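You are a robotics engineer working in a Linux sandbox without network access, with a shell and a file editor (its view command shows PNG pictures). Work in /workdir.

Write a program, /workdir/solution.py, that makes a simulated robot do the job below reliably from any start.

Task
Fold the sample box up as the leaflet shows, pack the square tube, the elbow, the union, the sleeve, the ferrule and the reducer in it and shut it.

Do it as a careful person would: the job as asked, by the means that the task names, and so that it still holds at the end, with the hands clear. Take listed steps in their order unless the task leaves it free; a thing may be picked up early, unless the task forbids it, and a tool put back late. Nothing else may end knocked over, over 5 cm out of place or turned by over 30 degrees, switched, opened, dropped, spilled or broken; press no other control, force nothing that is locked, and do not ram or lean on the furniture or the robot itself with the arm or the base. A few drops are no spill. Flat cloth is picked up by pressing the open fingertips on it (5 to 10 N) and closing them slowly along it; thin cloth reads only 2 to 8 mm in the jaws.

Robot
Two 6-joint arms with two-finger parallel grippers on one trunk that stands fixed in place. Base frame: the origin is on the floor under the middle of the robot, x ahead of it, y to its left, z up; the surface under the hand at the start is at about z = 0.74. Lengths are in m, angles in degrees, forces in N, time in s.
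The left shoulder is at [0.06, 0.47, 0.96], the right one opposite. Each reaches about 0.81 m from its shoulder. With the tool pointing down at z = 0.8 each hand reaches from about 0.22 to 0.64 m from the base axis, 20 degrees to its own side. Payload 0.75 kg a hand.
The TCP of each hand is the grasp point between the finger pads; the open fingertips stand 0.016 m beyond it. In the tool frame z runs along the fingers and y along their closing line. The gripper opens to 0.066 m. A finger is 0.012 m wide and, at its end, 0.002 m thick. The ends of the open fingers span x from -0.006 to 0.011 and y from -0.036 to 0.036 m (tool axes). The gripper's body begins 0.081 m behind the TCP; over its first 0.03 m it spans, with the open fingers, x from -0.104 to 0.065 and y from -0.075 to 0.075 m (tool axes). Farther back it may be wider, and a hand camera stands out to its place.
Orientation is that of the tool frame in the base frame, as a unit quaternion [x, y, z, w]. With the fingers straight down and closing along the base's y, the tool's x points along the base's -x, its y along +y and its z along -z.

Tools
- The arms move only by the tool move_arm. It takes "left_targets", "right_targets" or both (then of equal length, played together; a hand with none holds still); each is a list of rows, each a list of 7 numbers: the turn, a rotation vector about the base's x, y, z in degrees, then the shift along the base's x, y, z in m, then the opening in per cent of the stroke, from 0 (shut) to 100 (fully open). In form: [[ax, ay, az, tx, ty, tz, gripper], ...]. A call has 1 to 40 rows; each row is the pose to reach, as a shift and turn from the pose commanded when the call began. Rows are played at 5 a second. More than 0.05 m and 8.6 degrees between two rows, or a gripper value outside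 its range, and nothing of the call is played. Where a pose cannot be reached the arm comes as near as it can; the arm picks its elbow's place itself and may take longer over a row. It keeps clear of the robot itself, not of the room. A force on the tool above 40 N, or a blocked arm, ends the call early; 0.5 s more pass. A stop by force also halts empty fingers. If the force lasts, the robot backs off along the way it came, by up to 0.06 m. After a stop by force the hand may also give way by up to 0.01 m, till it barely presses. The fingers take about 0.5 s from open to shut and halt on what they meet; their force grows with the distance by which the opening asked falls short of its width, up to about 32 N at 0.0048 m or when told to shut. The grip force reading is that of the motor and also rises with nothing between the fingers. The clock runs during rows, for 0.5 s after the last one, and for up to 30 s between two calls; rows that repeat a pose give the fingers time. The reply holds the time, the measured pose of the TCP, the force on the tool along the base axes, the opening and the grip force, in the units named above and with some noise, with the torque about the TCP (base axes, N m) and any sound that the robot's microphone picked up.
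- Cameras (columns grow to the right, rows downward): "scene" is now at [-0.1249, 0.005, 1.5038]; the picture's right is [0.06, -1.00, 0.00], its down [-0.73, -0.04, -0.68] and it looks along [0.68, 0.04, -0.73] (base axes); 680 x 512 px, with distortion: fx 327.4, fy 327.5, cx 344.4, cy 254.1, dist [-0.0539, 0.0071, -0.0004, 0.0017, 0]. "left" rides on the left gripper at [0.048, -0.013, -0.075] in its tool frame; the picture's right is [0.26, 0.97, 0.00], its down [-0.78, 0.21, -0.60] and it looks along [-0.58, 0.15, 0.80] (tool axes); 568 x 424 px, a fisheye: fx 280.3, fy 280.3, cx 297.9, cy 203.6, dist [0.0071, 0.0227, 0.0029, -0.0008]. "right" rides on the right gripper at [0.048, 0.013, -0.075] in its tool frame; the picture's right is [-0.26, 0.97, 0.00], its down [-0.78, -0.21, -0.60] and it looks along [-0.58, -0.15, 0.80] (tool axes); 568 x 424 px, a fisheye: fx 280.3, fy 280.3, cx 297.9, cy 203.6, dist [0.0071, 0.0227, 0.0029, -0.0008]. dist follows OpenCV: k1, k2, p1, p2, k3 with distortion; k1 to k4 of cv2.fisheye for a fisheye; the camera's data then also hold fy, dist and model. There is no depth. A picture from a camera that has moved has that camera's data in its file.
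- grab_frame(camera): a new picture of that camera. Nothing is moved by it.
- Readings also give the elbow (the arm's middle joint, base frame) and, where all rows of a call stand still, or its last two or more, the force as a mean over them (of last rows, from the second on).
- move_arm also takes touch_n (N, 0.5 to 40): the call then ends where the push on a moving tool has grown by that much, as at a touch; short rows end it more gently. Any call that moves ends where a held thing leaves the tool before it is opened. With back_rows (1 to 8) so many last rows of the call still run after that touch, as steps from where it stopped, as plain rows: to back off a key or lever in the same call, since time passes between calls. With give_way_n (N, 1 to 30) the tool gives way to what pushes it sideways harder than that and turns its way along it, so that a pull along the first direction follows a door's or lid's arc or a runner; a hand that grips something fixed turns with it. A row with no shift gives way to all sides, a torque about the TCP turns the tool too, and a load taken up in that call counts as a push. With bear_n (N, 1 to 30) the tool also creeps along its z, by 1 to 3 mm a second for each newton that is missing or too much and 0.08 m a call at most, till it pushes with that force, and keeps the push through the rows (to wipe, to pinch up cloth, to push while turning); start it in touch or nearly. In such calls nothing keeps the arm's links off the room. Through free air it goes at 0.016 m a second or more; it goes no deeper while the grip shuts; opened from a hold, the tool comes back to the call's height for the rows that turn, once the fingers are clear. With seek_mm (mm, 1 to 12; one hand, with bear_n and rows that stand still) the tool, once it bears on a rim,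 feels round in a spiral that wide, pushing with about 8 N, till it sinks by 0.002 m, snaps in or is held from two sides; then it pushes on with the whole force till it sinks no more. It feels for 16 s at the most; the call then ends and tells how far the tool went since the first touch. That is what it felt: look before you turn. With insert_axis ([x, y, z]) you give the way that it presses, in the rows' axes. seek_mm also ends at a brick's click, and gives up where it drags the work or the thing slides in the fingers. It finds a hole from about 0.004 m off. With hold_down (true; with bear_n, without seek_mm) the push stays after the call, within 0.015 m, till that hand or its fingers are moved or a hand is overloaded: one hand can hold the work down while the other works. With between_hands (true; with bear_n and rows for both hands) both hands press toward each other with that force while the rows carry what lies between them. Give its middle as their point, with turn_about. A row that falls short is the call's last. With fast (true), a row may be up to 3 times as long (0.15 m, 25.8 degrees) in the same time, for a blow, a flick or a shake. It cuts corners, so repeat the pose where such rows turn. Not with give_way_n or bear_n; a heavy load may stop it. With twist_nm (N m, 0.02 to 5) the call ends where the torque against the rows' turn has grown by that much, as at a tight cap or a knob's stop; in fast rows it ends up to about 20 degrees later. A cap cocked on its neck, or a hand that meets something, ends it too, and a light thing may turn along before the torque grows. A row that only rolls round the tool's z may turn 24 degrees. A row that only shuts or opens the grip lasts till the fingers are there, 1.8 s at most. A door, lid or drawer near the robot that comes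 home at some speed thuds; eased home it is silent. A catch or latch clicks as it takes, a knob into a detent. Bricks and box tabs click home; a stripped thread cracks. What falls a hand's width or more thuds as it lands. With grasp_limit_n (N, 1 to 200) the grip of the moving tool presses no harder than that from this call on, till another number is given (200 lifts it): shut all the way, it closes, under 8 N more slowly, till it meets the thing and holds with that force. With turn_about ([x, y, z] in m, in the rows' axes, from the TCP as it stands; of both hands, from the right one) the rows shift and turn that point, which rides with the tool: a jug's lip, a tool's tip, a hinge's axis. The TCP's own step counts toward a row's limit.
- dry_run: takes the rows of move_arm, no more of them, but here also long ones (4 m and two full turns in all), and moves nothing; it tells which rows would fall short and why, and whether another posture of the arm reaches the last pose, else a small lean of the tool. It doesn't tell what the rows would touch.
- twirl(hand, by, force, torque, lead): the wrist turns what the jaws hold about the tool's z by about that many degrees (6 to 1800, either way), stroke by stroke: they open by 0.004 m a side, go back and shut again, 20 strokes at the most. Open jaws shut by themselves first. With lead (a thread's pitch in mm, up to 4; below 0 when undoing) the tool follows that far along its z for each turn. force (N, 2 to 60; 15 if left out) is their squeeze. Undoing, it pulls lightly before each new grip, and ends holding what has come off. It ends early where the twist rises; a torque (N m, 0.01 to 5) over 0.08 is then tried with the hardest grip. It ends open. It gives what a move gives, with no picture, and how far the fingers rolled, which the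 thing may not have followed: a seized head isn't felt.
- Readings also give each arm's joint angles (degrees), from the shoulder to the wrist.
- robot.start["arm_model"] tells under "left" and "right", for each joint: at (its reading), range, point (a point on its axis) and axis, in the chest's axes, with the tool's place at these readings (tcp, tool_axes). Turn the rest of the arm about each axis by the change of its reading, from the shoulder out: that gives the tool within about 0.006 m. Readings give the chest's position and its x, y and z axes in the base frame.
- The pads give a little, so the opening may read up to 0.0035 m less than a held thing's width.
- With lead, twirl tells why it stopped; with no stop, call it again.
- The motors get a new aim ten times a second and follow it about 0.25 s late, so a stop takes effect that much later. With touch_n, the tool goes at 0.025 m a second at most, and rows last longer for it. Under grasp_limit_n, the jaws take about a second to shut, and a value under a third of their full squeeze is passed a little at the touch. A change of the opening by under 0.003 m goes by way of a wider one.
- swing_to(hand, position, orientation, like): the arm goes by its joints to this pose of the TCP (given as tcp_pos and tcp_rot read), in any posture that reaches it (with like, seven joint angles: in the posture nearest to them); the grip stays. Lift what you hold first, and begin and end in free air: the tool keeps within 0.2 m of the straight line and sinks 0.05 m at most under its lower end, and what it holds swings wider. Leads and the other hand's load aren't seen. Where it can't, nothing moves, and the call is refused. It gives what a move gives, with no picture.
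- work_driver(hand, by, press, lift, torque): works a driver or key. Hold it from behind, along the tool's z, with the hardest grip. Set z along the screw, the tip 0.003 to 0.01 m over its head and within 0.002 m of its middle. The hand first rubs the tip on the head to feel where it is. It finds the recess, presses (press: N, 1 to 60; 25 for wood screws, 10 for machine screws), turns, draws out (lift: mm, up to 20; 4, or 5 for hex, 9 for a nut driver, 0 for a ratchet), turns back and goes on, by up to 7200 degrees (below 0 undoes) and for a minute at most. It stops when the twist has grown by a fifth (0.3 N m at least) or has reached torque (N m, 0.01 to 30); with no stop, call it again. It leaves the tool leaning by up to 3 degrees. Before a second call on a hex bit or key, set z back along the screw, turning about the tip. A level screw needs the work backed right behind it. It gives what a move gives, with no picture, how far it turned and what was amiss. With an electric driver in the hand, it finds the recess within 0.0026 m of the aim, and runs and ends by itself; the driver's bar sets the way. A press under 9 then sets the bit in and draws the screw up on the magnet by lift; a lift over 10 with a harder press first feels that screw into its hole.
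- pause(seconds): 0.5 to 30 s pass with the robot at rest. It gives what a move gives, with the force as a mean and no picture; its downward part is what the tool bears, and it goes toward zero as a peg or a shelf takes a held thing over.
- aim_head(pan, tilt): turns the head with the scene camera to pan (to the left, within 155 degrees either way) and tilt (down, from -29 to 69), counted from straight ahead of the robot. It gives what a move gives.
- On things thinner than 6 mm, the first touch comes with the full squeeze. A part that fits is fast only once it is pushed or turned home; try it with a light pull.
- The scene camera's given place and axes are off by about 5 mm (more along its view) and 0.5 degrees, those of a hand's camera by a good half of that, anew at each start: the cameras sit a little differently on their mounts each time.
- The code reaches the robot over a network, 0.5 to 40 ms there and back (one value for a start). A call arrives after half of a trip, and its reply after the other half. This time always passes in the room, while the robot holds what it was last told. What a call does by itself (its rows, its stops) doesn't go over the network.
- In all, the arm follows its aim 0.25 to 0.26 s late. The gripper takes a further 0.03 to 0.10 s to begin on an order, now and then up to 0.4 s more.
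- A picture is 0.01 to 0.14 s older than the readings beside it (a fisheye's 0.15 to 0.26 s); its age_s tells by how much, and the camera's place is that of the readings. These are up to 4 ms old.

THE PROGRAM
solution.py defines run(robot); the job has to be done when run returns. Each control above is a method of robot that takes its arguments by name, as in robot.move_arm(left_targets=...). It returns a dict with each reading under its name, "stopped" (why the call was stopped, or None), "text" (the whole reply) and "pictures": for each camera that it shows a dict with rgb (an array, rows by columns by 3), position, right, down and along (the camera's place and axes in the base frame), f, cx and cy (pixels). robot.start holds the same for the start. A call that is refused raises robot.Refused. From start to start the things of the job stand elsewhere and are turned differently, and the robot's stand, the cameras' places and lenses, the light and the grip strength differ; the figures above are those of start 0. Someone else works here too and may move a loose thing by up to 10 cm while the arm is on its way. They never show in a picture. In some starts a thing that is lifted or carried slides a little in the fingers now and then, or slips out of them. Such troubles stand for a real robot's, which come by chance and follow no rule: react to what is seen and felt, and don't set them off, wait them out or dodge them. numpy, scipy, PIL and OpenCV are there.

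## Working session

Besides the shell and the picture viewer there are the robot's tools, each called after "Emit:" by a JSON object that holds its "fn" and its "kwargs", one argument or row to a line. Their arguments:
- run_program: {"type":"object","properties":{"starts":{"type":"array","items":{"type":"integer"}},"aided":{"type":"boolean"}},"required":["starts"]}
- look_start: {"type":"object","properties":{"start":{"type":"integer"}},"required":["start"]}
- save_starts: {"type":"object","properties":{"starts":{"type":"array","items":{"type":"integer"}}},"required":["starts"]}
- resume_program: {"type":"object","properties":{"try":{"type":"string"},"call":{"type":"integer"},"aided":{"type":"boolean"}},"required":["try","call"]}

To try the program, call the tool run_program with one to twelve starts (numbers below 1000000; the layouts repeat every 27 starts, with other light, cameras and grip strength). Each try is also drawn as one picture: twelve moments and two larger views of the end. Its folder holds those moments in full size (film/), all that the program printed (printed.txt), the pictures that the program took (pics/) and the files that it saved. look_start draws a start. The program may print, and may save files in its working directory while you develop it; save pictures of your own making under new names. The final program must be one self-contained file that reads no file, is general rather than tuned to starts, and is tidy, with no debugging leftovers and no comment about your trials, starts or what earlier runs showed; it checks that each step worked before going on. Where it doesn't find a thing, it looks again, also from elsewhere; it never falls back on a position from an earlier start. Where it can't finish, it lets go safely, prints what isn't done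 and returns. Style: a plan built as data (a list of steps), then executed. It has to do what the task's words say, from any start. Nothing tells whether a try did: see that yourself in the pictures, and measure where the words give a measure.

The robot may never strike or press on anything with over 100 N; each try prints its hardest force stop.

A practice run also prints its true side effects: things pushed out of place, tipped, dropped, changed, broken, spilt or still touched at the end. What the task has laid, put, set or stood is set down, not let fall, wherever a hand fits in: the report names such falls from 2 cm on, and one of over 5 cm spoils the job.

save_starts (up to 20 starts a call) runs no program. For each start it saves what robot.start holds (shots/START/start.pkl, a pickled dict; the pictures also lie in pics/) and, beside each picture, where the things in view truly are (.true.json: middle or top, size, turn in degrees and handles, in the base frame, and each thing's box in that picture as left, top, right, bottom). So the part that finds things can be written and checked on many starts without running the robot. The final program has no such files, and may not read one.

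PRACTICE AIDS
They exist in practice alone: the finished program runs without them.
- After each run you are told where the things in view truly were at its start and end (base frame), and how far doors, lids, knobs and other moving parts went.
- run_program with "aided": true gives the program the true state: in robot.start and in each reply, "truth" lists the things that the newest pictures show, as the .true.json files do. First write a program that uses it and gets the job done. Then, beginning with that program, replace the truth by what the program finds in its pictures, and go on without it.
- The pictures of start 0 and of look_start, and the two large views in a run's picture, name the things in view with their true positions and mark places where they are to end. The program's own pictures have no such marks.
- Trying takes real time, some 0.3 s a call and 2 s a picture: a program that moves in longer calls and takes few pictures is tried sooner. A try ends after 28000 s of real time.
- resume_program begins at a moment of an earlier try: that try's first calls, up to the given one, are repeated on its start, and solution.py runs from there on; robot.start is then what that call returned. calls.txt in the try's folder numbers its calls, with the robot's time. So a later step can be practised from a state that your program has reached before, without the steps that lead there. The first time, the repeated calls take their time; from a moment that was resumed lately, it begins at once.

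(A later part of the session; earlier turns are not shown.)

```bash
cd /workdir; sed -n 1,420p src/g_job.py
```

```text
# ---------------------------------------------------------------- hand poses

def springs_to(angle):
    """Where a crease comes to rest that was folded this far."""
    return 0.6 * max(angle - 15, 0)


def jaws(arm, place, closing, tilt=0.0, lean=0.0):
    """Tool axes with the jaws closing along a level direction, the hand tilted out that way and leant toward its arm."""
    ahead = np.cross(Z, closing)
    ahead = ahead * np.sign(ahead @ (place - arm.shoulder))
    return rot(np.cross(Z, closing) * np.radians(tilt)) @ leaning(bearing(ahead), lean)


def least_lean(arm, place):
    """How far the hand has to lean to reach a place on the table with some room to spare."""
    return np.degrees(np.arcsin(np.clip((np.linalg.norm((place - arm.shoulder)[:2]) - 0.55) / 0.2, 0, 1)))


def fingertip_at(point, axes, side, gap, facing=Z):
    """The tool pose that puts one fingertip, the one toward side (None for both), on a point of a surface."""
    finger = 0 if side is None else np.sign(axes[:, 1] @ side)
    corner = TIP + X * 0.005 * np.clip(-8 * axes[:, 0] @ facing, -1, 1) + Y * finger * gap / 2
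    return frame(point - axes @ corner, axes)


def raised(pose, height):
    return frame(Z * height) @ pose


class Arc:
    """Way points for the finger that turns a panel of some width about its crease, from lying flat toward out.

    The hand tilts out by the three tilts as the panel passes 10, 45 and 80 degrees. It pushes at radius from the crease.
    """

    def __init__(self, arm, hinge, out, width, lean=0.0, tilts=(6, 14, 14), radius=None):
        self.arm, self.hinge, self.out, self.width, self.lean, self.tilts = arm, hinge, out, width, lean, tilts
        self.radius, self.tip = radius or width - 0.013, None

    def way(self, degrees, radius=None, turning=0.0, down=0.0, press=0.0):
        """The forces are square to the panel, downward and along the panel."""
        along = self.out * np.cos(np.radians(degrees)) + Z * np.sin(np.radians(degrees))
        behind = self.out * np.sin(np.radians(degrees)) - Z * np.cos(np.radians(degrees))
        axes = jaws(self.arm, self.hinge, self.out, np.interp(degrees, (10, 45, 80), self.tilts), np.interp(degrees, (30, 100), (0, self.lean)))
        gap = np.interp(degrees, (95, 135), (STROKE, 0.025))
        point = self.hinge + along * (radius or self.radius) + behind * CARD / 2
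        return Way(fingertip_at(point, axes, self.out, gap), gap, -behind * turning - Z * down - along * press)

    def rock(self, degrees, off, press=0.0, down=0.0, nip=0.0):
        """Puts one fingertip on the panel's edge and the other on the card inside the crease, both off outward by off.

        Below 0 degrees the first one is on the table and the second is still in the air.
        """
        angle = np.radians(degrees)
        outer = self.width * (self.out * np.cos(angle) + Z * max(np.sin(angle), 0)) - Z * CARD / 2
        across = outer - self.out * (self.width - STROKE) - Z * (CARD / 2 + self.width * max(-np.sin(angle), 0))
        axes = jaws(self.arm, self.hinge, self.out, -np.degrees(np.arctan2(across[2], across @ self.out)))
        gap = min(np.linalg.norm(across), STROKE)
        self.tip = self.hinge + outer + self.out * off
        return Way(fingertip_at(self.tip, axes, self.out, gap, axes[:, 2]), gap - nip, -self.out * press - Z * down)

    def miss(self):
        """How far the outer fingertip is from where the last rocking way point puts it."""
        pose = self.arm.pose
        return apply(pose, TIP + Y * np.sign(pose[:3, 1] @ self.out) * self.arm.gap / 2) - self.tip


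# ---------------------------------------------------------------- the job

FAR, NEAR, FRONT, BACK = 1, -1, -1, 1


class Job:
    """The folding and packing. Places on the box are given as u (away from the robot), v (toward the lid) and height."""

    def __init__(self, robot):
        self.rig = Rig(robot)
        self.box = self.table = self.flip = self.front = self.rear = None

    def at(self, u, v, z=0.0):
        return apply(self.box.pose, (self.flip * u, v, z))

    def toward(self, u, v, z=0.0):
        return self.box.pose[:3, :3] @ (self.flip * u, v, z)

    def named(self, panel, u):
        return panel if panel in PANELS else panel + "-+"[self.flip * u > 0]

    def park(self):
        """Takes both hands out of the head camera's view of the table."""
        self.rig.play({arm: self.route(arm, frame((0.3, 0.46 * arm.sign, 1.05), leaning(0, 0)), STROKE, 0.24)
                       for arm in self.rig.arms.values()}, rest=2)

    def calibrate(self):
        """Finds the flat blank and uses it as the pattern by which arms and cameras are calibrated."""
        rig = self.rig
        for arm in rig.arms.values():
            rig.swing(arm, rig.posture(arm, frame((0.3, 0.46 * arm.sign, 1.05), leaning(0, 0))))
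        rig.note(rig.robot.aim_head(pan=0, tilt=55))
        rig.scene_error = np.eye(4)
        pose = find_box(rig.look("scene"), Box(frame((0.4, 0, TABLE + CARD / 2))), range(0, 360, 3))
        if pose is None:
            raise Trouble("the flat box was not found")
        pictures = {side: [] for side in rig.arms}
        for x, y, z, yaw, lean, roll in VIEWS:
            rig.play({arm: rig.glide(arm, rig.posture(arm, frame((x, y * arm.sign + pose[1, 3] / 2, z),
                                                                 leaning(yaw * arm.sign, lean, roll * arm.sign))))
                      for arm in rig.arms.values()}, rest=2)
            for side in rig.arms:
                pictures[side].append(rig.look(side))
        self.park()
        scene = rig.look("scene")
        again = find_box(scene, Box(pose), range(-9, 10, 3))
        if again is None or apart(pose, again)[0] > 0.008 or apart(pose, again)[1] > 4:
            raise Trouble("the flat box was moved")
        pose, counts = fit_arms(rig.arms, pictures, pose)
        seen, _, share = fit_view(scene, Box(pose), (6, 4, 3, 2, 2))
        if min(counts.values()) < 4 or share < 0.6:
            raise Trouble("the arms could not be calibrated")
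        rig.scene_error, self.box = pose @ inverse(seen), Box(pose)
        scene.pose = rig.scene_error @ scene.pose
        self.table = find_table(scene)
        self.flip = 1 if pose[1, 1] > 0 else -1
        self.front, self.rear = (rig.arms[side] for side in ("right", "left")[::self.flip])

    def lifted(self, arm, pose, gap, height):
        """A tool pose raised till the hand is this high over the table and clear of the box, and leant if it is too far then."""
        hand, tops = apply(pose, hand_skin(gap)), self.box.surface() if self.box else np.zeros((1, 3))
        over = tops[:, 2] + 0.018 - hand[:, 2:] - 2 * np.maximum(cdist(hand[:, :2], tops[:, :2]) - 0.015, 0)
        pose = raised(pose, max(over.max(), TABLE + height - hand[:, 2].min(), 0))
        for _ in range(20):
            if np.linalg.norm(pose[:3, 3] - 0.2 * pose[:3, 2] - arm.shoulder) > 0.585:
                pose = turn(np.cross(pose[:3, 3] - arm.shoulder, Z), 2, pose[:3, 3]) @ pose
        return pose

    def route(self, arm, pose, gap, height, via=()):
        """Rows that go up, across and down to a pose, with the fingertips at least this high over the table on the way."""
        rig = self.rig

        def lifted(pose, gap):
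            return self.lifted(arm, pose, gap, height)

        if arm.lost:
            rig.move(arm, [Way(raised(lifted(arm.goal, arm.opening), 0.02))], 0.1)
            rig.swing(arm, arm.q)
        first, last, routes = lifted(arm.goal, arm.opening), lifted(pose, gap), []
        for aside in (0, 0.05, 0.1):
            shift = frame(Y * arm.sign * aside)
            rows = rig.trace(arm, [Way(first)] + [Way(shift @ first)] * bool(aside), 0.12)
            for stop in [*via, shift @ last]:
                across = rig.glide(arm, rig.posture(arm, lifted(stop, gap), rows[-1][0]), gap, rows[-1][0])
                rows += [(arm.solve(lifted(arm.true_pose(q), gap), q)[0], *rest) for q, *rest in across]
            routes.append(rows + rig.trace(arm, [Way(last)] * bool(aside) + [Way(pose, gap)], 0.12, rows[-1]))
            if rig.room(arm, routes[-1]) > min(0.02, rig.room(arm, [routes[-1][0], routes[-1][-1]]) - 0.003):
                return routes[-1]
        return max(routes, key=lambda rows: rig.room(arm, rows))

    def travel(self, arm, pose, gap, height=0.09, via=()):
        """Takes a hand to a pose. The other one makes room first, unless it holds the work."""
        rig, other = self.rig, self.rig.other(arm)
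        for _ in range(3):
            if not other.push.any() and rig.room(arm, [(rig.posture(arm, at), gap, 0) for at in (pose, self.lifted(arm, pose, gap, height))]) < 0.04:
                rig.play({other: self.route(other, frame(Y * other.sign * 0.08) @ other.goal, other.opening, height)}, rest=0)
        rig.play({arm: self.route(arm, pose, gap, height, via)})

    def stand_by(self, *arms, height=0.09):
        """Takes hands back to where their cameras overlook the box."""
        tracks = {}
        for arm in arms:
            other = self.rig.other(arm)
            v = -0.16 if arm is self.front else 0.2
            if other.push.any() and arm is self.rear:
                v = max(v, apply(inverse(self.box.pose), other.goal[:3, 3])[1] + 0.17)
            place = self.at(-0.05, v, 0.15)
            pose = frame(place, leaning(bearing(self.at(0, 0) - place) - 15 * arm.sign, 5))
            tracks[arm] = self.route(arm, self.lifted(arm, pose, STROKE, height), STROKE, height)
        self.rig.play(tracks, rest=2)

    def track(self, folds=(), spans=(24, 16, 10, 6, 3, 2)):
        """Measures the box with all cameras, and looks for it all over the table if it isn't where it was."""
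        pictures, folds = [self.rig.look(camera) for camera in ("scene", "left", "right")], dict(folds)
        box, share = fit_creases(pictures, self.box, folds, spans)
        pose = find_box(pictures[0], box, range(-60, 61, 3)) if share < 0.7 else None
        if pose is not None:
            box, share = max((box, share), fit_creases(pictures, Box(pose, self.box.angles), folds, spans), key=lambda fit: fit[1])
        self.seen(pictures, box, share, folds)
        if share < 0.5:
            raise Trouble("the box does not look as it should")
        self.box = box

    def release(self):
        """Ends all pressing and pinching."""
        self.rig.squeeze = FULL_SQUEEZE
        for arm in self.rig.arms.values():
            if not arm.lost and (arm.push.any() or arm.opening < 0.02):
                self.rig.move(arm, [Way(arm.goal), Way(arm.goal, max(arm.opening, 0.025))], rest=2)

    def press(self, arm, u, v, gap=STROKE, lean=35, force=14):
        """Holds the card down with both fingertips."""
        place = self.at(u, v, CARD / 2)
        pose = fingertip_at(place, jaws(arm, place, self.toward(1, 0), 0, lean), None, gap)
        self.travel(arm, raised(pose, 0.012), gap)
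        self.rig.move(arm, [Way(pose), Way(pose, push=-Z * force)], 0.03)

    def shove(self, target, height):
        """Presses on the card with both shut hands and carries it toward a pose."""
        def touch(arm, spot, pose):
            place = apply(pose, spot)
            return fingertip_at(place, leaning(bearing(place - arm.shoulder), max(least_lean(arm, place), 10)), None, 0)

        def awkward(arm, spot):
            places = [apply(pose, spot) for pose in (self.box.pose, target)]
            return (sum(max(least_lean(arm, place) - 20, 0) / 100 + 8 * max(0.32 - place[0], 0) for place in places)
                    + abs(spot[0]) - abs(spot[1]))

        rig, flat = self.rig, self.box.angles["top"] < 20
        spots = {arm: min((np.array([u, v, CARD / 2]) for u in np.linspace(-1, 1, 5) * (0.065 if flat else 0.03) for v in along),
                          key=lambda spot: awkward(arm, spot))
                 for arm, along in ((self.front, (-0.11, -0.15) if flat else (-0.02,)), (self.rear, (0.11, 0.17) if flat else (0.21,)))}
        distance, angle = apart(self.box.pose, target)
        count = int(max(distance / 0.01, angle / 2.5)) + 1
        rig.play({arm: self.route(arm, raised(touch(arm, spot, self.box.pose), 0.008), 0, height) for arm, spot in spots.items()})
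        rig.play({arm: rig.trace(arm, [Way(touch(arm, spot, self.box.pose), push=-Z * 5)], 0.025) for arm, spot in spots.items()})
        tracks = {}
        for arm, spot in spots.items():
            drag = 2.5 * unit(apply(target, spot) - apply(self.box.pose, spot)) - Z * 5
            ways = [Way(touch(arm, spot, blend(self.box.pose, target, step / count)), push=drag) for step in range(count + 1)]
            end = ways[-1].pose
            tracks[arm] = rig.trace(arm, ways + [ways[-1], Way(end, push=-Z * 5), Way(end), Way(raised(end, 0.03))], 0.1)
        rig.play(tracks)
        self.box.pose = blend(self.box.pose, target, 0.85)

    def square(self, x, y, inset=0.0):
        """The pose of a box that lies square, at x or as far in from the table's edge as inset, and y toward its front."""
        return frame((max(x, self.table[0, 0] + inset), y * self.front.sign, TABLE + CARD / 2)) @ turn(Z, 90 - 90 * self.flip)

    def slide(self, x, y, inset=0.0, v=0.0):
        """Slides the box into place. It has to be truest at v."""
        target = self.square(x, y, inset)
        for attempt in range(10):
            distance, angle = apart(self.box.pose, target)
            if abs(self.at(0, v)[0] - target[0, 3]) < 0.007 and distance < 0.014 and angle < 3.5:
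                return self.stand_by(self.front, self.rear) if attempt else None
            self.shove(blend(self.box.pose, target, min(1.15, 0.09 / distance, 18 / angle)), 0.01 if attempt else 0.09)
            self.track(spans=(40, 28, 18, 10, 6, 3, 2))
        raise Trouble("the box could not be slid into place")

    def feel(self, arc, ways, direction):
        """Moves in touch with the work, and corrects the arc's place in one direction by how far the finger is held off."""
        self.rig.move(arc.arm, ways, 0.03, rest=2)
        arc.hinge = arc.hinge + direction * (direction @ arc.miss())

    def lift_edge(self, arc, last=25):
        """Bends a flat panel up till its edge stays off the table.

        One finger pushes against the edge. Then the hand rocks over onto the other finger, pinches and takes the edge along.
        """
        rig, arm, first = self.rig, arc.arm, arc.hinge
        self.travel(arm, raised(arc.rock(-6, 0.01).pose, 0.008), STROKE)
        for _ in range(5):
            for _ in range(2):
                self.feel(arc, [arc.rock(-6, 0.01, down=4)], Z)
            for press in (5.5, 4.5):
                self.feel(arc, [arc.rock(-6, 0, press, 3)], arc.out)
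            self.feel(arc, [arc.rock(a, 0, 3.5, 12) for a in (-6, 0, 6)], Z)
            rig.squeeze = 10
            for a in np.linspace(6, last, round(last / 9)):
                self.feel(arc, [arc.rock(a, 0, 4, 13, 0.011)] * (1 + (a == 6)), Z)
                held = arc.miss() @ arc.out > -0.007
                if not held:
                    break
            self.say("+" if held else f"-{a:.0f}")
            rig.squeeze = FULL_SQUEEZE
            rig.move(arm, [Way(arm.goal), Way(raised(arm.goal, 0.004), STROKE), Way(raised(arc.rock(8, 0.01).pose, 0.006)),
                           Way(raised(arc.rock(-6, 0.01).pose, 0.005))], 0.06, rest=0)
            if held:
                return
            if np.linalg.norm(arc.hinge - first) > 0.02:
                break
        raise Trouble("an edge could not be lifted off the table")

    def push_over(self, arc, now, angle, force=0.0):
        """Folds a raised panel from the angle that it has now so far over that it springs back to the one that it needs."""
        first = np.clip(now - 25, 1, 50)
        if apart(arc.arm.goal, arc.way(first).pose)[0] > 0.07:
            self.travel(arc.arm, arc.way(first, arc.width + 0.01).pose, STROKE)
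        under = arc.width - 0.012 * np.tan(np.radians(arc.tilts[0]))
        ways = [arc.way(first, arc.width + 0.01)]
        ways += [arc.way(first + more, under - less, press=3 * (now < 25)) for more, less in ((0, 0), (14, 0.001), (29, 0.005))]
        ways += [arc.way(a, turning=2) for a in np.linspace(first + 46, angle, 10)]
        self.rig.move(arc.arm, ways + [arc.way(angle, down=force)], 0.035, rest=2)
        self.rig.move(arc.arm, [arc.way(a) for a in np.linspace(angle, springs_to(angle) - 20, 6)], 0.06)

    def fold_over(self, arc, now, angle, force):
        if now < 8:
            self.lift_edge(arc)
        self.push_over(arc, now, angle, force)
        self.stand_by(arc.arm)
        self.stand_by(self.rig.other(arc.arm))

    def fold_side(self, u):
        self.press(self.rear, -0.02 * u, 0.027, 0.045, 45)
        arc = Arc(self.front, self.at(0.101 * u, -0.055), self.toward(u, 0), 0.0543, 25)
        self.fold_over(arc, self.box.angles[self.named("side", u)], 166, 13)

    def hold_side(self, arm, u, v):
        """Pinches a side wall from above and holds it just short of upright."""
        place = self.at(0.1035 * u, v, 0.034)
        pose = fingertip_at(place, jaws(arm, place, self.toward(u, 0), 4, 38), None, 0)
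        self.travel(arm, pose, 0.034)
        self.rig.move(arm, [Way(pose, 0.008), Way(pose, 0), Way(pose, 0, -Z * 2)], rest=3)

    def fold_ear(self, u, v):
        """Sweeps an ear round with one finger and creases it against its side wall between both."""
        arm, other = (self.front, self.rear) if v < 0 else (self.rear, self.front)
        name = self.named("front ear" if v < 0 else "back ear", u)
        self.hold_side(other, u, 0.055 if v < 0 else -0.036)
        tilt = np.clip(least_lean(arm, self.at(0.135 * u, 0.1 * v)) - 10, 0, 10)
        axes, height, wall = jaws(arm, self.at(0, 0), self.toward(1, 0), -tilt, 27), 0.027, 0.103

        def way(degrees):
            cos, sin = np.cos(np.radians(degrees)), np.sin(np.radians(degrees))
            clear = np.interp(degrees, (0, 90, 130), (0.014, 0.004, 0.002))
            across = wall - 0.034 * sin + clear * cos
            gap = max(wall + 0.01 - across, 0.006)
            return Way(fingertip_at(self.at(u * across, v * (0.0722 + 0.034 * cos + clear * sin), height), axes, self.toward(-u, 0), gap), gap)

        first = min(self.box.angles[name], 60) - 22
        self.travel(arm, way(first).pose, way(first).gap)
        squeeze = fingertip_at(self.at(u * (wall + CARD / 2), v * 0.044, height), axes, self.toward(u, 0), 0.008)
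        self.rig.move(arm, [way(a) for a in np.linspace(first, 150, 11)[1:]] + [Way(squeeze, 0.008)], 0.05, rest=3)
        self.rig.move(arm, [way(a) for a in (150, 125, 100, 75)], 0.06)
        self.release()
        self.stand_by(arm, other)

    def under_inner(self, crease, radius, degrees, force=0.0):
        """The way point at which the inner wall's near edge rests on the front hand's slanted finger, at radius from a crease."""
        cos, sin, near = np.cos(np.radians(degrees)), np.sin(np.radians(degrees)), self.toward(-1, 0)
        tip = self.at(-0.084, crease - radius * cos - 0.01, max(radius * sin - 0.012, 0.002))
        return Way(fingertip_at(tip, jaws(self.front, tip, near, 50), near, STROKE), STROKE, force * self.toward(0.4, sin, cos))

    def open_front(self):
        """Tips the box so that a finger gets under its front, and bends that up far enough to stay off the table."""
        rig, front, rear, clear = self.rig, self.front, self.rear, self.under_inner(-0.2, 0, 0)
        self.hold_side(rear, NEAR, 0.03)
        hold = rear.goal
        self.travel(front, clear.pose, STROKE)
        rig.move(rear, [Way(raised(hold, 0.02))], rest=2)
        rig.move(front, [self.under_inner(-0.0746, 0.08, 0)], 0.04)
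        rig.move(rear, [Way(hold, 0, -Z * 4)])
        rig.move(front, [self.under_inner(-0.0746, 0.08, a, 1) for a in (15, 28, 41)], 0.04, rest=2)
        rig.move(front, [self.under_inner(-0.0746, 0.08, a) for a in (25, 0)] + [clear])
        self.release()
        self.stand_by(front, rear)
        self.track({"front": 14})

    def start_inner(self):
        """Bends the inner wall up with the front wall held flat. Pushed close to its two creases, it gives at the outer one."""
        rig, front, rear = self.rig, self.front, self.rear
        if self.box.angles["front"] < 10:
            self.open_front()
        clear, place = self.under_inner(-0.2, 0, 0), self.at(-0.003, -0.106, CARD / 2)
        pin = fingertip_at(place, jaws(rear, place, self.toward(1, 0), 0, 45), None, 0)
        self.travel(front, clear.pose, STROKE)
        rig.move(front, [self.under_inner(-0.1288, 0.026, 0)], 0.04)
        self.travel(rear, raised(pin, 0.014), 0)
        rig.play({rear: rig.trace(rear, [Way(raised(pin, 0.007)), Way(pin, 0, self.toward(-1.5, 0, -9)), Way(pin, 0, self.toward(-1.5, 0, -14))], 0.02),
                  front: rig.trace(front, [self.under_inner(-0.1288, 0.026, 0, force) for force in (0, 0, 1, 2, 3)], 0.02)})
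        rig.move(front, [self.under_inner(-0.1288, 0.026, a, 3) for a in range(40, 116, 15)], 0.035, rest=2)
        rig.move(front, [self.under_inner(-0.1288, 0.026, a) for a in (90, 60, 30)] + [clear])
        self.release()
        self.stand_by(front, rear)

    def crease_inner(self):
        self.press(self.rear, 0, 0.045, 0.02, 42)
        self.fold_over(Arc(self.front, self.at(0, -0.131), self.toward(0, -1), 0.054), 45, 170, 3)

    def roll_front(self):
        """Stands the front wall up with one finger, while the other rolls the inner wall over the ears."""
        self.press(self.rear, 0, 0.045, 0.02, 42, 15)
        self.track()
        arm, out, u, now = self.front, self.toward(0, -1), 0.05, self.box.angles["front"]
        arc = Arc(arm, self.at(u, -0.0746), out, 0.055)

        def grip(degrees):
            corner = self.at(u, -0.0746 - 0.0542 * np.cos(np.radians(degrees)), 0.0542 * np.sin(np.radians(degrees)))
            axes = jaws(arm, corner, out, -degrees / 6)
            return fingertip_at(corner - 0.03 * axes[:, 2], axes, None, 0)

        def span(outer, inner, inward, down=0.0):
            """Puts the fingertips on two places, each given as distance inside the wall's crease and height."""
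            across = np.subtract(inner, outer)
            axes, gap = jaws(arm, arc.hinge, out, np.degrees(np.arctan2(across[1], across[0]))), np.linalg.norm(across)
            return Way(fingertip_at(self.at(u, outer[0] - 0.0746, outer[1]), axes, out, gap), gap, -out * inward - Z * down)

        if now < 13:
            self.travel(arm, grip(0), 0.04)
            self.rig.move(arm, [Way(grip(0), 0.008), Way(grip(0), 0)], rest=3)
            self.rig.move(arm, [Way(grip(a), 0, Z * 2) for a in (15, 30, 45)] + [Way(grip(25), 0)], 0.04)
            self.rig.move(arm, [Way(arm.goal, STROKE), arc.way(5, 0.08)], 0.05)
        else:
            self.travel(arm, arc.way(max(now - 25, 5), 0.08).pose, STROKE)
        ways = [arc.way(a, r, 2) for a, r in ((8, 0.056), (25, 0.052), (45, 0.048), (60, 0.042)) if a > now - 25]
        ways += [span(outer, np.add(outer, STROKE * 0.707), 2) for outer in ((-0.016, 0.04), (-0.006, 0.042), (-0.002, 0.042))]
        self.rig.move(arm, ways, 0.035)
        self.rig.move(arm, [span((-0.002, 0.042), (0.028, 0.072), 2)], rest=3)
        ways = []
        for share in np.linspace(0, 1, 8):
            down, radius = np.radians(-10 + 95 * share), 0.03 + 0.005 * share
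            ways.append(span((-0.002 + 0.001 * share, max(0.041 - 0.028 * share, 0.02)),
                             (0.002 + 0.003 * share + radius * np.cos(down), 0.055 - radius * np.sin(down)), 2 - 2 * share, 2 * np.cos(down)))
        self.rig.steer(arm, ways)
        self.seat_tabs(u)
        self.stand_by(arm, self.rear)

    def seat_tabs(self, u):
        """Squeezes the double wall and rocks the jaws, till the inner wall's tabs click into their slots.
```

```bash
cd /workdir; sed -n 420,531p src/g_job.py; cat src/h_pack.py
```

```text
        """Squeezes the double wall and rocks the jaws, till the inner wall's tabs click into their slots.

        Rocking outward lifts tabs that drag on the floor, rocking inward draws them down.
        """
        rig, arm, out = self.rig, self.front, self.toward(0, -1)

        def pinch(tilt, width, gap):
            place = self.at(u, -0.0754 + width / 2, 0.014)
            return Way(fingertip_at(place, jaws(arm, place, out, tilt), None, 0), gap)

        width, rig.clicks = arm.gap, 0
        for _ in range(7):
            first, last = (-6, 10) if width > 0.009 else (4, -9)
            rig.move(arm, [pinch(first, width, width + 0.005)])
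            rig.move(arm, [pinch(first, width, 0)], rest=2)
            rig.move(arm, [pinch(last, 0.006, 0)], 0.04)
            width = arm.gap
            self.say(f"w{width * 1000:.1f}")
            rig.move(arm, [pinch(last, width, width + 0.005)])
            if rig.clicks >= 2:
                break
        rig.move(arm, [pinch(3, width, 0.04)])
        self.say(f"clicks {self.rig.clicks}")

    def fold_wing(self, u):
        self.press(self.front, -0.018 * u, 0.156, 0.045, 45)
        arc = Arc(self.rear, self.at(0.0975 * u, 0.238), self.toward(u, 0), 0.0465, 25)
        self.fold_over(arc, self.box.angles[self.named("wing", u)], 174, 5)

    def fold_flap(self):
        self.press(self.front, 0, 0.165, 0.02, 45)
        self.fold_over(Arc(self.rear, self.at(0, 0.2705), self.toward(0, 1), 0.0465, 0, (6, 14, 32)), self.box.angles["flap"], 112, 0)

    def on_lid(self, panel, distance, back, lid, flap=0.0):
        """A point on the outside of the lid or its flap, and the way that it faces, with their creases at these angles."""
        pose = self.box.changed({"back": back, "lid": lid, "flap": flap}).frames()[panel]
        return apply(pose, PANELS[panel][1] + Y * distance - Z * CARD / 2), -pose[:3, 2]

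    def rear_finger(self, point, tilt, gap, push=(0, 0, 0)):
        """The way point that puts the rear hand's leading finger on a point, with the other one behind and below it."""
        return Way(fingertip_at(point, jaws(self.rear, point, self.toward(0, 1), tilt), self.toward(0, -1), gap), gap, push)

    def under_lid(self, degrees):
        """The way point from which the rear hand holds the lid's end up at this angle, on the back of its finger."""
        tilt = np.interp(degrees, (30, 75), (35, 45))
        slope = np.radians(max(degrees, 113 - tilt))
        end = self.on_lid("lid", 0.142, min(degrees, 90), max(degrees - 90, 0))[0]
        return self.rear_finger(end - 0.022 * self.toward(0, np.cos(slope), np.sin(slope)), tilt, 0)

    def swing_lid(self, last):
        """Gets the rear hand under the lid's end and pushes it up to an angle."""
        first = np.clip(self.box.angles["back"] + self.box.angles["lid"] - 10, 11, last)
        self.travel(self.rear, frame(self.toward(0, 0.045)) @ self.under_lid(first).pose, 0)
        self.rig.move(self.rear, [self.under_lid(a) for a in np.linspace(first, last, 14)], 0.09)

    def lift_lid(self):
        """Carries the flat lid off the table by its flap."""
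        def pinch(back, tilt, gap, pull=0.0):
            point = self.on_lid("flap", 0.024, back, back / 6, 90 - tilt - back * 7 / 6)[0]
            return Way(fingertip_at(point, jaws(self.rear, point, self.toward(0, 1), tilt), None, 0), gap, pull * unit(point - self.at(0, 0.0746)))

        self.travel(self.rear, pinch(0, 22, 0).pose, STROKE)
        self.rig.move(self.rear, [pinch(0, 22, 0.008), pinch(0, 22, 0)], rest=3)
        self.rig.move(self.rear, [pinch(a, 22 - a / 2, 0, 2) for a in np.linspace(0, 60, 8)], 0.06)
        self.rig.move(self.rear, [pinch(a, 22 - a, 0) for a in np.linspace(50, 20, 4)] + [pinch(20, 2, STROKE)], 0.08)
        self.box.angles["back"] = 19

    def raise_back(self):
        """Stands the back wall up, while the front hand holds the tray by its front wall."""
        place = self.at(0.03, -0.0724, 0.024)
        hold = fingertip_at(place, jaws(self.front, place, self.toward(0, -1), 4), None, 0)
        self.travel(self.front, hold, 0.04)
        self.rig.move(self.front, [Way(hold, 0.012), Way(hold, 0), Way(hold, 0, -Z * 2)], rest=3)
        if self.box.angles["back"] < 12:
            self.lift_lid()
        self.swing_lid(112)
        self.rig.move(self.rear, [self.under_lid(a) for a in np.linspace(112, 28, 8)] + [Way(frame(self.toward(0, 0.045)) @ self.under_lid(28).pose)], 0.12)
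        self.box.angles |= {"back": 32, "lid": 6}
        self.release()
        self.stand_by(self.front, self.rear)

    def shut_lid(self):
        """The rear hand brings the lid down and backs the box; the front one first stops it and then bends the flap in."""
        rig, front, rear, flap = self.rig, self.front, self.rear, self.box.angles["flap"]

        def span(lid, distance=0.055, back=0.0, down=0.0):
            point = self.on_lid("lid", distance, 90, lid)[0]
            across = (self.at(0, 0.076) - point) @ self.toward(0, 1)
            return self.rear_finger(point, np.degrees(np.arccos(np.clip(across / 0.062, 0.707, 1))), 0.062, self.toward(0, -back, -down))

        def both_tips(point, facing, off=0.0, force=0.0):
            return Way(fingertip_at(point + facing * off, jaws(front, point, self.toward(1, 0), 0, 45), None, 0.05, facing), 0.05, -facing * force)

        def bend(lid, degrees, distance, off=0.0, force=0.0):
            return both_tips(*self.on_lid("flap", distance, 90, lid, degrees), off, force)

        wall = self.at(0, -0.0754, 0.035), self.toward(0, -1)
        self.travel(front, both_tips(*wall, 0.035).pose, 0.05)
        rig.move(front, [both_tips(*wall, 0.001)], 0.05)
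        self.swing_lid(100)
        rig.move(rear, [span(a, s) for a, s in ((18, 0.11), (26, 0.085), (34, 0.06), (42, 0.055), (50, 0.055), (56, 0.055))], 0.06)
        rig.move(front, [both_tips(*wall, 0.06), Way(frame(self.toward(0, -0.03)) @ bend(56, flap, 0.036, 0.025).pose), bend(56, flap, 0.036, 0.012)], 0.1)
        rig.play({front: rig.trace(front, [bend(56, a, 0.036, force=2) for a in np.linspace(flap, 120, 7)], 0.05),
                  rear: rig.trace(rear, [span(56), span(56, back=1), span(56, back=2)], 0.05)})
        rig.play({front: rig.trace(front, [bend(a, 120, r, force=2) for a, r in zip(np.linspace(58, 78, 8), np.linspace(0.036, 0.014, 8))], 0.08),
                  rear: rig.trace(rear, [span(a, back=2, down=2) for a in np.linspace(58, 78, 8)], 0.08)})
        rig.move(front, [Way(frame(self.toward(0, -0.03, 0.005)) @ front.goal), Way(frame(self.toward(0, -0.03, 0.04)) @ front.goal),
                         both_tips(*self.on_lid("lid", 0.125, 90, 78), 0.015)], 0.08)
        rig.play({front: rig.trace(front, [both_tips(*self.on_lid("lid", 0.125, 90, a), force=f) for a, f in ((78, 0), (84, 2), (90, 3), (90, 5))], 0.04),
                  rear: rig.trace(rear, [span(a) for a in (78, 78, 78, 84, 90)], 0.04)}, rest=3)
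        rig.play({arm: rig.trace(arm, [Way(arm.goal), Way(frame(self.toward(0, 0.008 * (arm is rear), 0.03)) @ arm.goal)], 0.03) for arm in (front, rear)})
        self.stand_by(front, rear)


# ---------------------------------------------------------------- moving the parts

# Where each part fits into the tray with room for the fingers: x and y from its middle, and the turn.
SLOTS = {"square tube": (-0.047, 0.02, 42), "elbow": (0.01, 0.015, 51), "union": (0.058, 0.019, 0),
         "sleeve": (0.01, -0.028, -86), "ferrule": (0.058, -0.03, 90), "reducer": (-0.046, -0.033, 90)}
CARRY = 0.085


def spread(xs, ys, yaws):
    """Poses on the table at every combination of x, y and turn."""
    poses = np.array([turn(Z, yaw) for yaw in yaws])[None, None].repeat(len(xs), 0).repeat(len(ys), 1)
    poses[..., 0, 3], poses[..., 1, 3], poses[..., 2, 3] = np.array(xs)[:, None, None], np.array(ys)[:, None], TABLE
    return poses.reshape(-1, 4, 4)


def strain(arm, tools):
    """What speaks against these tool poses: a turned wrist, a stretched or cramped arm, the robot's own base."""
    wrist = (tools[:, :3, 3] - 0.2 * tools[:, :3, 2] - arm.shoulder)[:, :2]
    roll = np.abs(wrap(bearing(-tools[:, :2, 0].T) - bearing(wrist.T)))
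    reach = np.linalg.norm(wrist, axis=1)
    nearest = (tools[:, 0, :3] @ hand_blocks(STROKE).reshape(-1, 3).T).min(1) + tools[:, 0, 3]
    return roll / 180 + 500 * np.maximum(reach - 0.572, 0) + 100 * ((roll > 160) | (reach > 0.59) | (reach < 0.17) | (nearest < 0.195))


class Packer(Job):
    """Finds the parts and moves them, out of the way or into the box."""

    def __init__(self, robot):
        super().__init__(robot)
        self.parts, self.packed, self.missed, self.held = {}, {}, [], None

    def survey(self):
        """Finds the parts that are not packed yet with the head camera. For those that it misses, the hands look from above."""
        def search(camera):
            return [(score + 0.1 * (name in self.parts and apart(pose, self.parts[name])[0] < 0.02)
                     - 0.25 * sum(other == name and apart(pose, at)[0] < 0.02 for other, at in self.missed), pose, name)
                    for score, pose, name in search_table(self.rig.look(camera), KINDS.keys() - self.packed.keys(), self.table)]

        self.park()
        sights = search("scene")
        for x, y in ((self.box.pose[0, 3], 0), (0.4, 0.4), (0.58, 0.35), (0.52, 0.12)):
            for arm in self.rig.arms.values():
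                if len(best_sights(sights, self.packed)) < len(KINDS):
                    self.overlook(arm, np.array([x, y * arm.sign or self.box.pose[1, 3], TABLE]))
                    sights += search(arm.side)
        found = best_sights(sights, self.packed)
        self.parts |= found
        self.surveyed(sights)
        if len(found) < len(KINDS):
            raise Trouble("not found: " + ", ".join(name for name in KINDS if name not in found))

    def overlook(self, arm, place):
        """Takes a hand high over a place, where its camera looks down on it."""
        pose = frame(place + Z * 0.13, leaning(bearing(place - arm.shoulder), max(least_lean(arm, place), 15)))
        self.travel(arm, self.lifted(arm, pose, STROKE, 0.09), STROKE)
        self.rig.move(arm, [Way(arm.goal)])

    def in_box(self, name):
        return (np.abs(apply(inverse(self.box.pose), self.parts[name][:3, 3])[:2]) < (0.088, 0.062)).all()

    def in_the_way(self, points):
        """Which sets of points lie where the hands work, or where the flat box passes on its way there."""
        first = self.square(0.38, 0.1)
        passed = [corners + 0.01 * Z for share in np.linspace(0, 1, 12)
                  for corners in Box(blend(self.box.pose, first, share), self.box.angles).corners().values()]
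        x, y = points[..., 0], points[..., 1] * self.front.sign
        return ((x < 0.61) & (y > -0.36) & (y < 0.32)).any(-1) | (Ground(passed).room(points * (1, 1, 0) + Z * TABLE) < 0.025)

    def clear(self):
        """Sets those parts aside that are in the way of the folding, the ones that lie farthest out first."""
        for name in sorted(KINDS, key=lambda name: -abs(self.parts[name][1, 3])):
            if self.in_the_way(apply(self.parts[name], KINDS[name].points)):
                self.set_aside(name)

    def plan_move(self, name, places, costs, holds):
        """The cheapest way to move a part to one of some places: the arm, its grip, the part's turn in it and the place."""
        kind, pose = KINDS[name], self.parts[name]
        ground = Ground([piece for other, at in self.parts.items() if other != name for piece in KINDS[other].pieces(at)]
                        + list(self.box.corners().values()))

        def judge(arm, poses, hold, points, wanted):
            cost = strain(arm, poses @ hold)
            near = poses[cost < 100]
            room = ground.room(points @ near[:, :3, :3].transpose(0, 2, 1) + near[:, None, :3, 3])
            cost[cost < 100] += 1000 * np.maximum(wanted - room, 0) + 15 * (room == 0)
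            return cost

        best = (100, None)
        for (lean, tilt), grip, arm in product(holds, kind.grips, self.rig.arms.values()):
            hold = grip.pose @ fingertip_at(Z * kind.height, rot(X * np.radians(tilt)) @ leaning(0, lean), None, 0)
            turns = list(product(range(0, 360, kind.period or 15), grip.skews if len(holds) > 3 else (0,)))
            picks = np.array([pose @ turn(Z, sum(turned)) for turned in turns])
            taking = (judge(arm, picks, hold, apply(hold, hand_skin(kind.opening(0.02))), 0.006)
                      + np.abs(turns)[:, 1] / 4 + lean / 4 + abs(tilt) + grip.cost)
            if lean <= grip.lean and taking.min() + costs.min() < best[0]:
                leaving = costs + judge(arm, places, hold, np.vstack([kind.points[::2], apply(hold, hand_skin(kind.opening(0.008)))]), 0.005)
                if taking.min() + leaving.min() < best[0]:
                    best = (taking.min() + leaving.min(), (arm, hold, turns[taking.argmin()], places[leaving.argmin()]))
        return best[1]

    def sight(self, arm, name, distance, least=SURE):
        """Measures a part with the camera of the hand that is over it. Tells how far it lies from where it was thought to."""
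        kind, before = KINDS[name], self.parts[name]
        picture = self.rig.look(arm.side)
        score, pose = refine_part(picture, kind, before, distance)
        self.sighted(name, picture, score, pose, before)
        if score < least:
            self.missed.append((name, before))
            raise Trouble(f"the {name} is not where it should be")
        change = bearing((inverse(before) @ pose)[:3, 0])
        change = (change + kind.period / 2) % kind.period - kind.period / 2 if kind.period else 0
        self.parts[name] = frame(pose[:3, 3], (before @ turn(Z, change))[:3, :3])
        return apart(before, self.parts[name])

    def move_part(self, name, places, costs, holds):
        """Takes a close look at a part, grips it and sets it down in the best of some places. Tells whether it can."""
        rig, kind = self.rig, KINDS[name]
        for _ in range(3):
            move = self.plan_move(name, places, costs, holds)
            if move is None:
                return False
            arm, hold, turned, place = move
            self.travel(arm, raised(self.parts[name] @ turn(Z, sum(turned)) @ hold, 0.055), STROKE, 0.06)
            distance, angle = self.sight(arm, name, 0.05)
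            if distance < 0.012 and angle < 15:
                break
        grip, gap = self.parts[name] @ turn(Z, sum(turned)) @ hold, STROKE if turned[1] else kind.opening(0.02)
        rig.move(arm, [Way(raised(grip, 0.035), gap), Way(grip, gap)], 0.05)
        self.held = name, arm, grip
        rig.move(arm, [Way(grip, kind.width + 0.004), Way(grip, 0)], rest=3)
        self.check_hold()
        above = raised(place @ hold, CARRY - 0.01)
        self.travel(arm, above, 0, CARRY, self.round_lid(grip, above))
        self.check_hold()
        self.set_down(place @ hold)
        self.parts[name] = place
        self.sight(arm, name, 0.02, 0.35)
        return True

    def check_hold(self):
        name, arm, _ = self.held
        self.say(f"gap {arm.gap * 1000:.1f}")
        if arm.gap < 0.008:
            self.held = None
            raise Trouble(f"the {name} is not in the fingers")

    def set_down(self, pose):
        name, arm, _ = self.held
        self.rig.move(arm, [Way(raised(pose, 0.001))], 0.06, rest=2)
        self.rig.move(arm, [Way(arm.goal, min(max(arm.gap, KINDS[name].width) + 0.008, STROKE))], rest=3)
        self.held = None
        self.rig.move(arm, [Way(raised(pose, CARRY - 0.01))], 0.08, rest=2)

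    def let_go(self):
        """Puts a part that is in the fingers back where it was taken, and frees both hands from the box."""
        if self.held and self.held[1].gap > 0.008:
            _, arm, grip = self.held
            self.travel(arm, raised(grip, 0.05), 0, CARRY)
            self.set_down(grip)
        self.held = None
        self.release()

    def round_lid(self, first, last):
        """Stops that lead a loaded hand round the far side of the raised lid."""
        if self.box.angles["back"] < 12 or apply(inverse(self.box.pose), first[:3, 3])[1] < 0.1 or apply(inverse(self.box.pose), last[:3, 3])[1] > 0.1:
            return []
        stops = [self.at(0.19, 0.3, CARRY), self.at(0.18, 0.1, CARRY)]
        return [frame(stop, last[:3, :3]) for stop in stops]

    def set_aside(self, name):
        """Moves a part to a free place beside the box, within easy reach."""
        near, (low, high) = self.parts[name][:3, 3], self.table[:, 1]
        places = spread(np.arange(max(0.3, self.table[0, 0] + 0.06), 0.6, 0.02), np.arange(low + 0.055, high - 0.055, 0.02), range(0, 360, 30))
        places = places[(np.abs(places[:, 1, 3]) < 0.56) & (places[:, 1, 3] * near[1] > 0)]
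        places = places[~self.in_the_way(1.2 * KINDS[name].points[::4] @ places[:, :3, :3].transpose(0, 2, 1) + places[:, None, :3, 3])]
        others = np.array([pose[:3, 3] for other, pose in self.parts.items() if other != name])
        costs = 200 * np.maximum(0.1 - cdist(places[:, :3, 3], others).min(1), 0) + 5 * np.linalg.norm(places[:, :3, 3] - near, axis=1)
        if not len(places) or not self.move_part(name, places, costs, [(lean, tilt) for tilt in (0, -8, 8) for lean in range(0, 46, 9)]):
            raise Trouble(f"the {name} cannot be set aside")

    def pack(self, name):
        """Sets a part into the tray, as near to its slot as there is room. One that lies too far off is fetched nearer first."""
        x, y, yaw = SLOTS[name]
        steps = np.arange(-40, 41) * 0.004
        places = spread(x + steps[np.abs(x + steps) < 0.072], y + steps[np.abs(y + steps) < 0.045], yaw + np.arange(0, 360, 15))
        outline = KINDS[name].points[:, :2] @ places[:, :2, :2].transpose(0, 2, 1) + places[:, None, :2, 3]
        places = places[(np.abs(outline) < (0.087, 0.057)).all((1, 2))]
        costs = (400 * np.hypot(places[:, 0, 3] - x, places[:, 1, 3] - y)
                 + np.abs(wrap((bearing(places[:, :2, 0].T) - yaw) * (1 if name == "elbow" else 2))) / 40)
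        places = frame(self.box.pose[:3, 3] - Z * (TABLE - CARD / 2)) @ turn(Z, bearing(self.toward(1, 0))) @ places
        for _ in range(2):
            if self.in_box(name) or self.move_part(name, places, costs, [(0, 0), (7, 0), (14, 0)]):
                self.packed[name] = self.parts[name]
                return
            self.set_aside(name)
        raise Trouble(f"the {name} cannot be set into the box")
```

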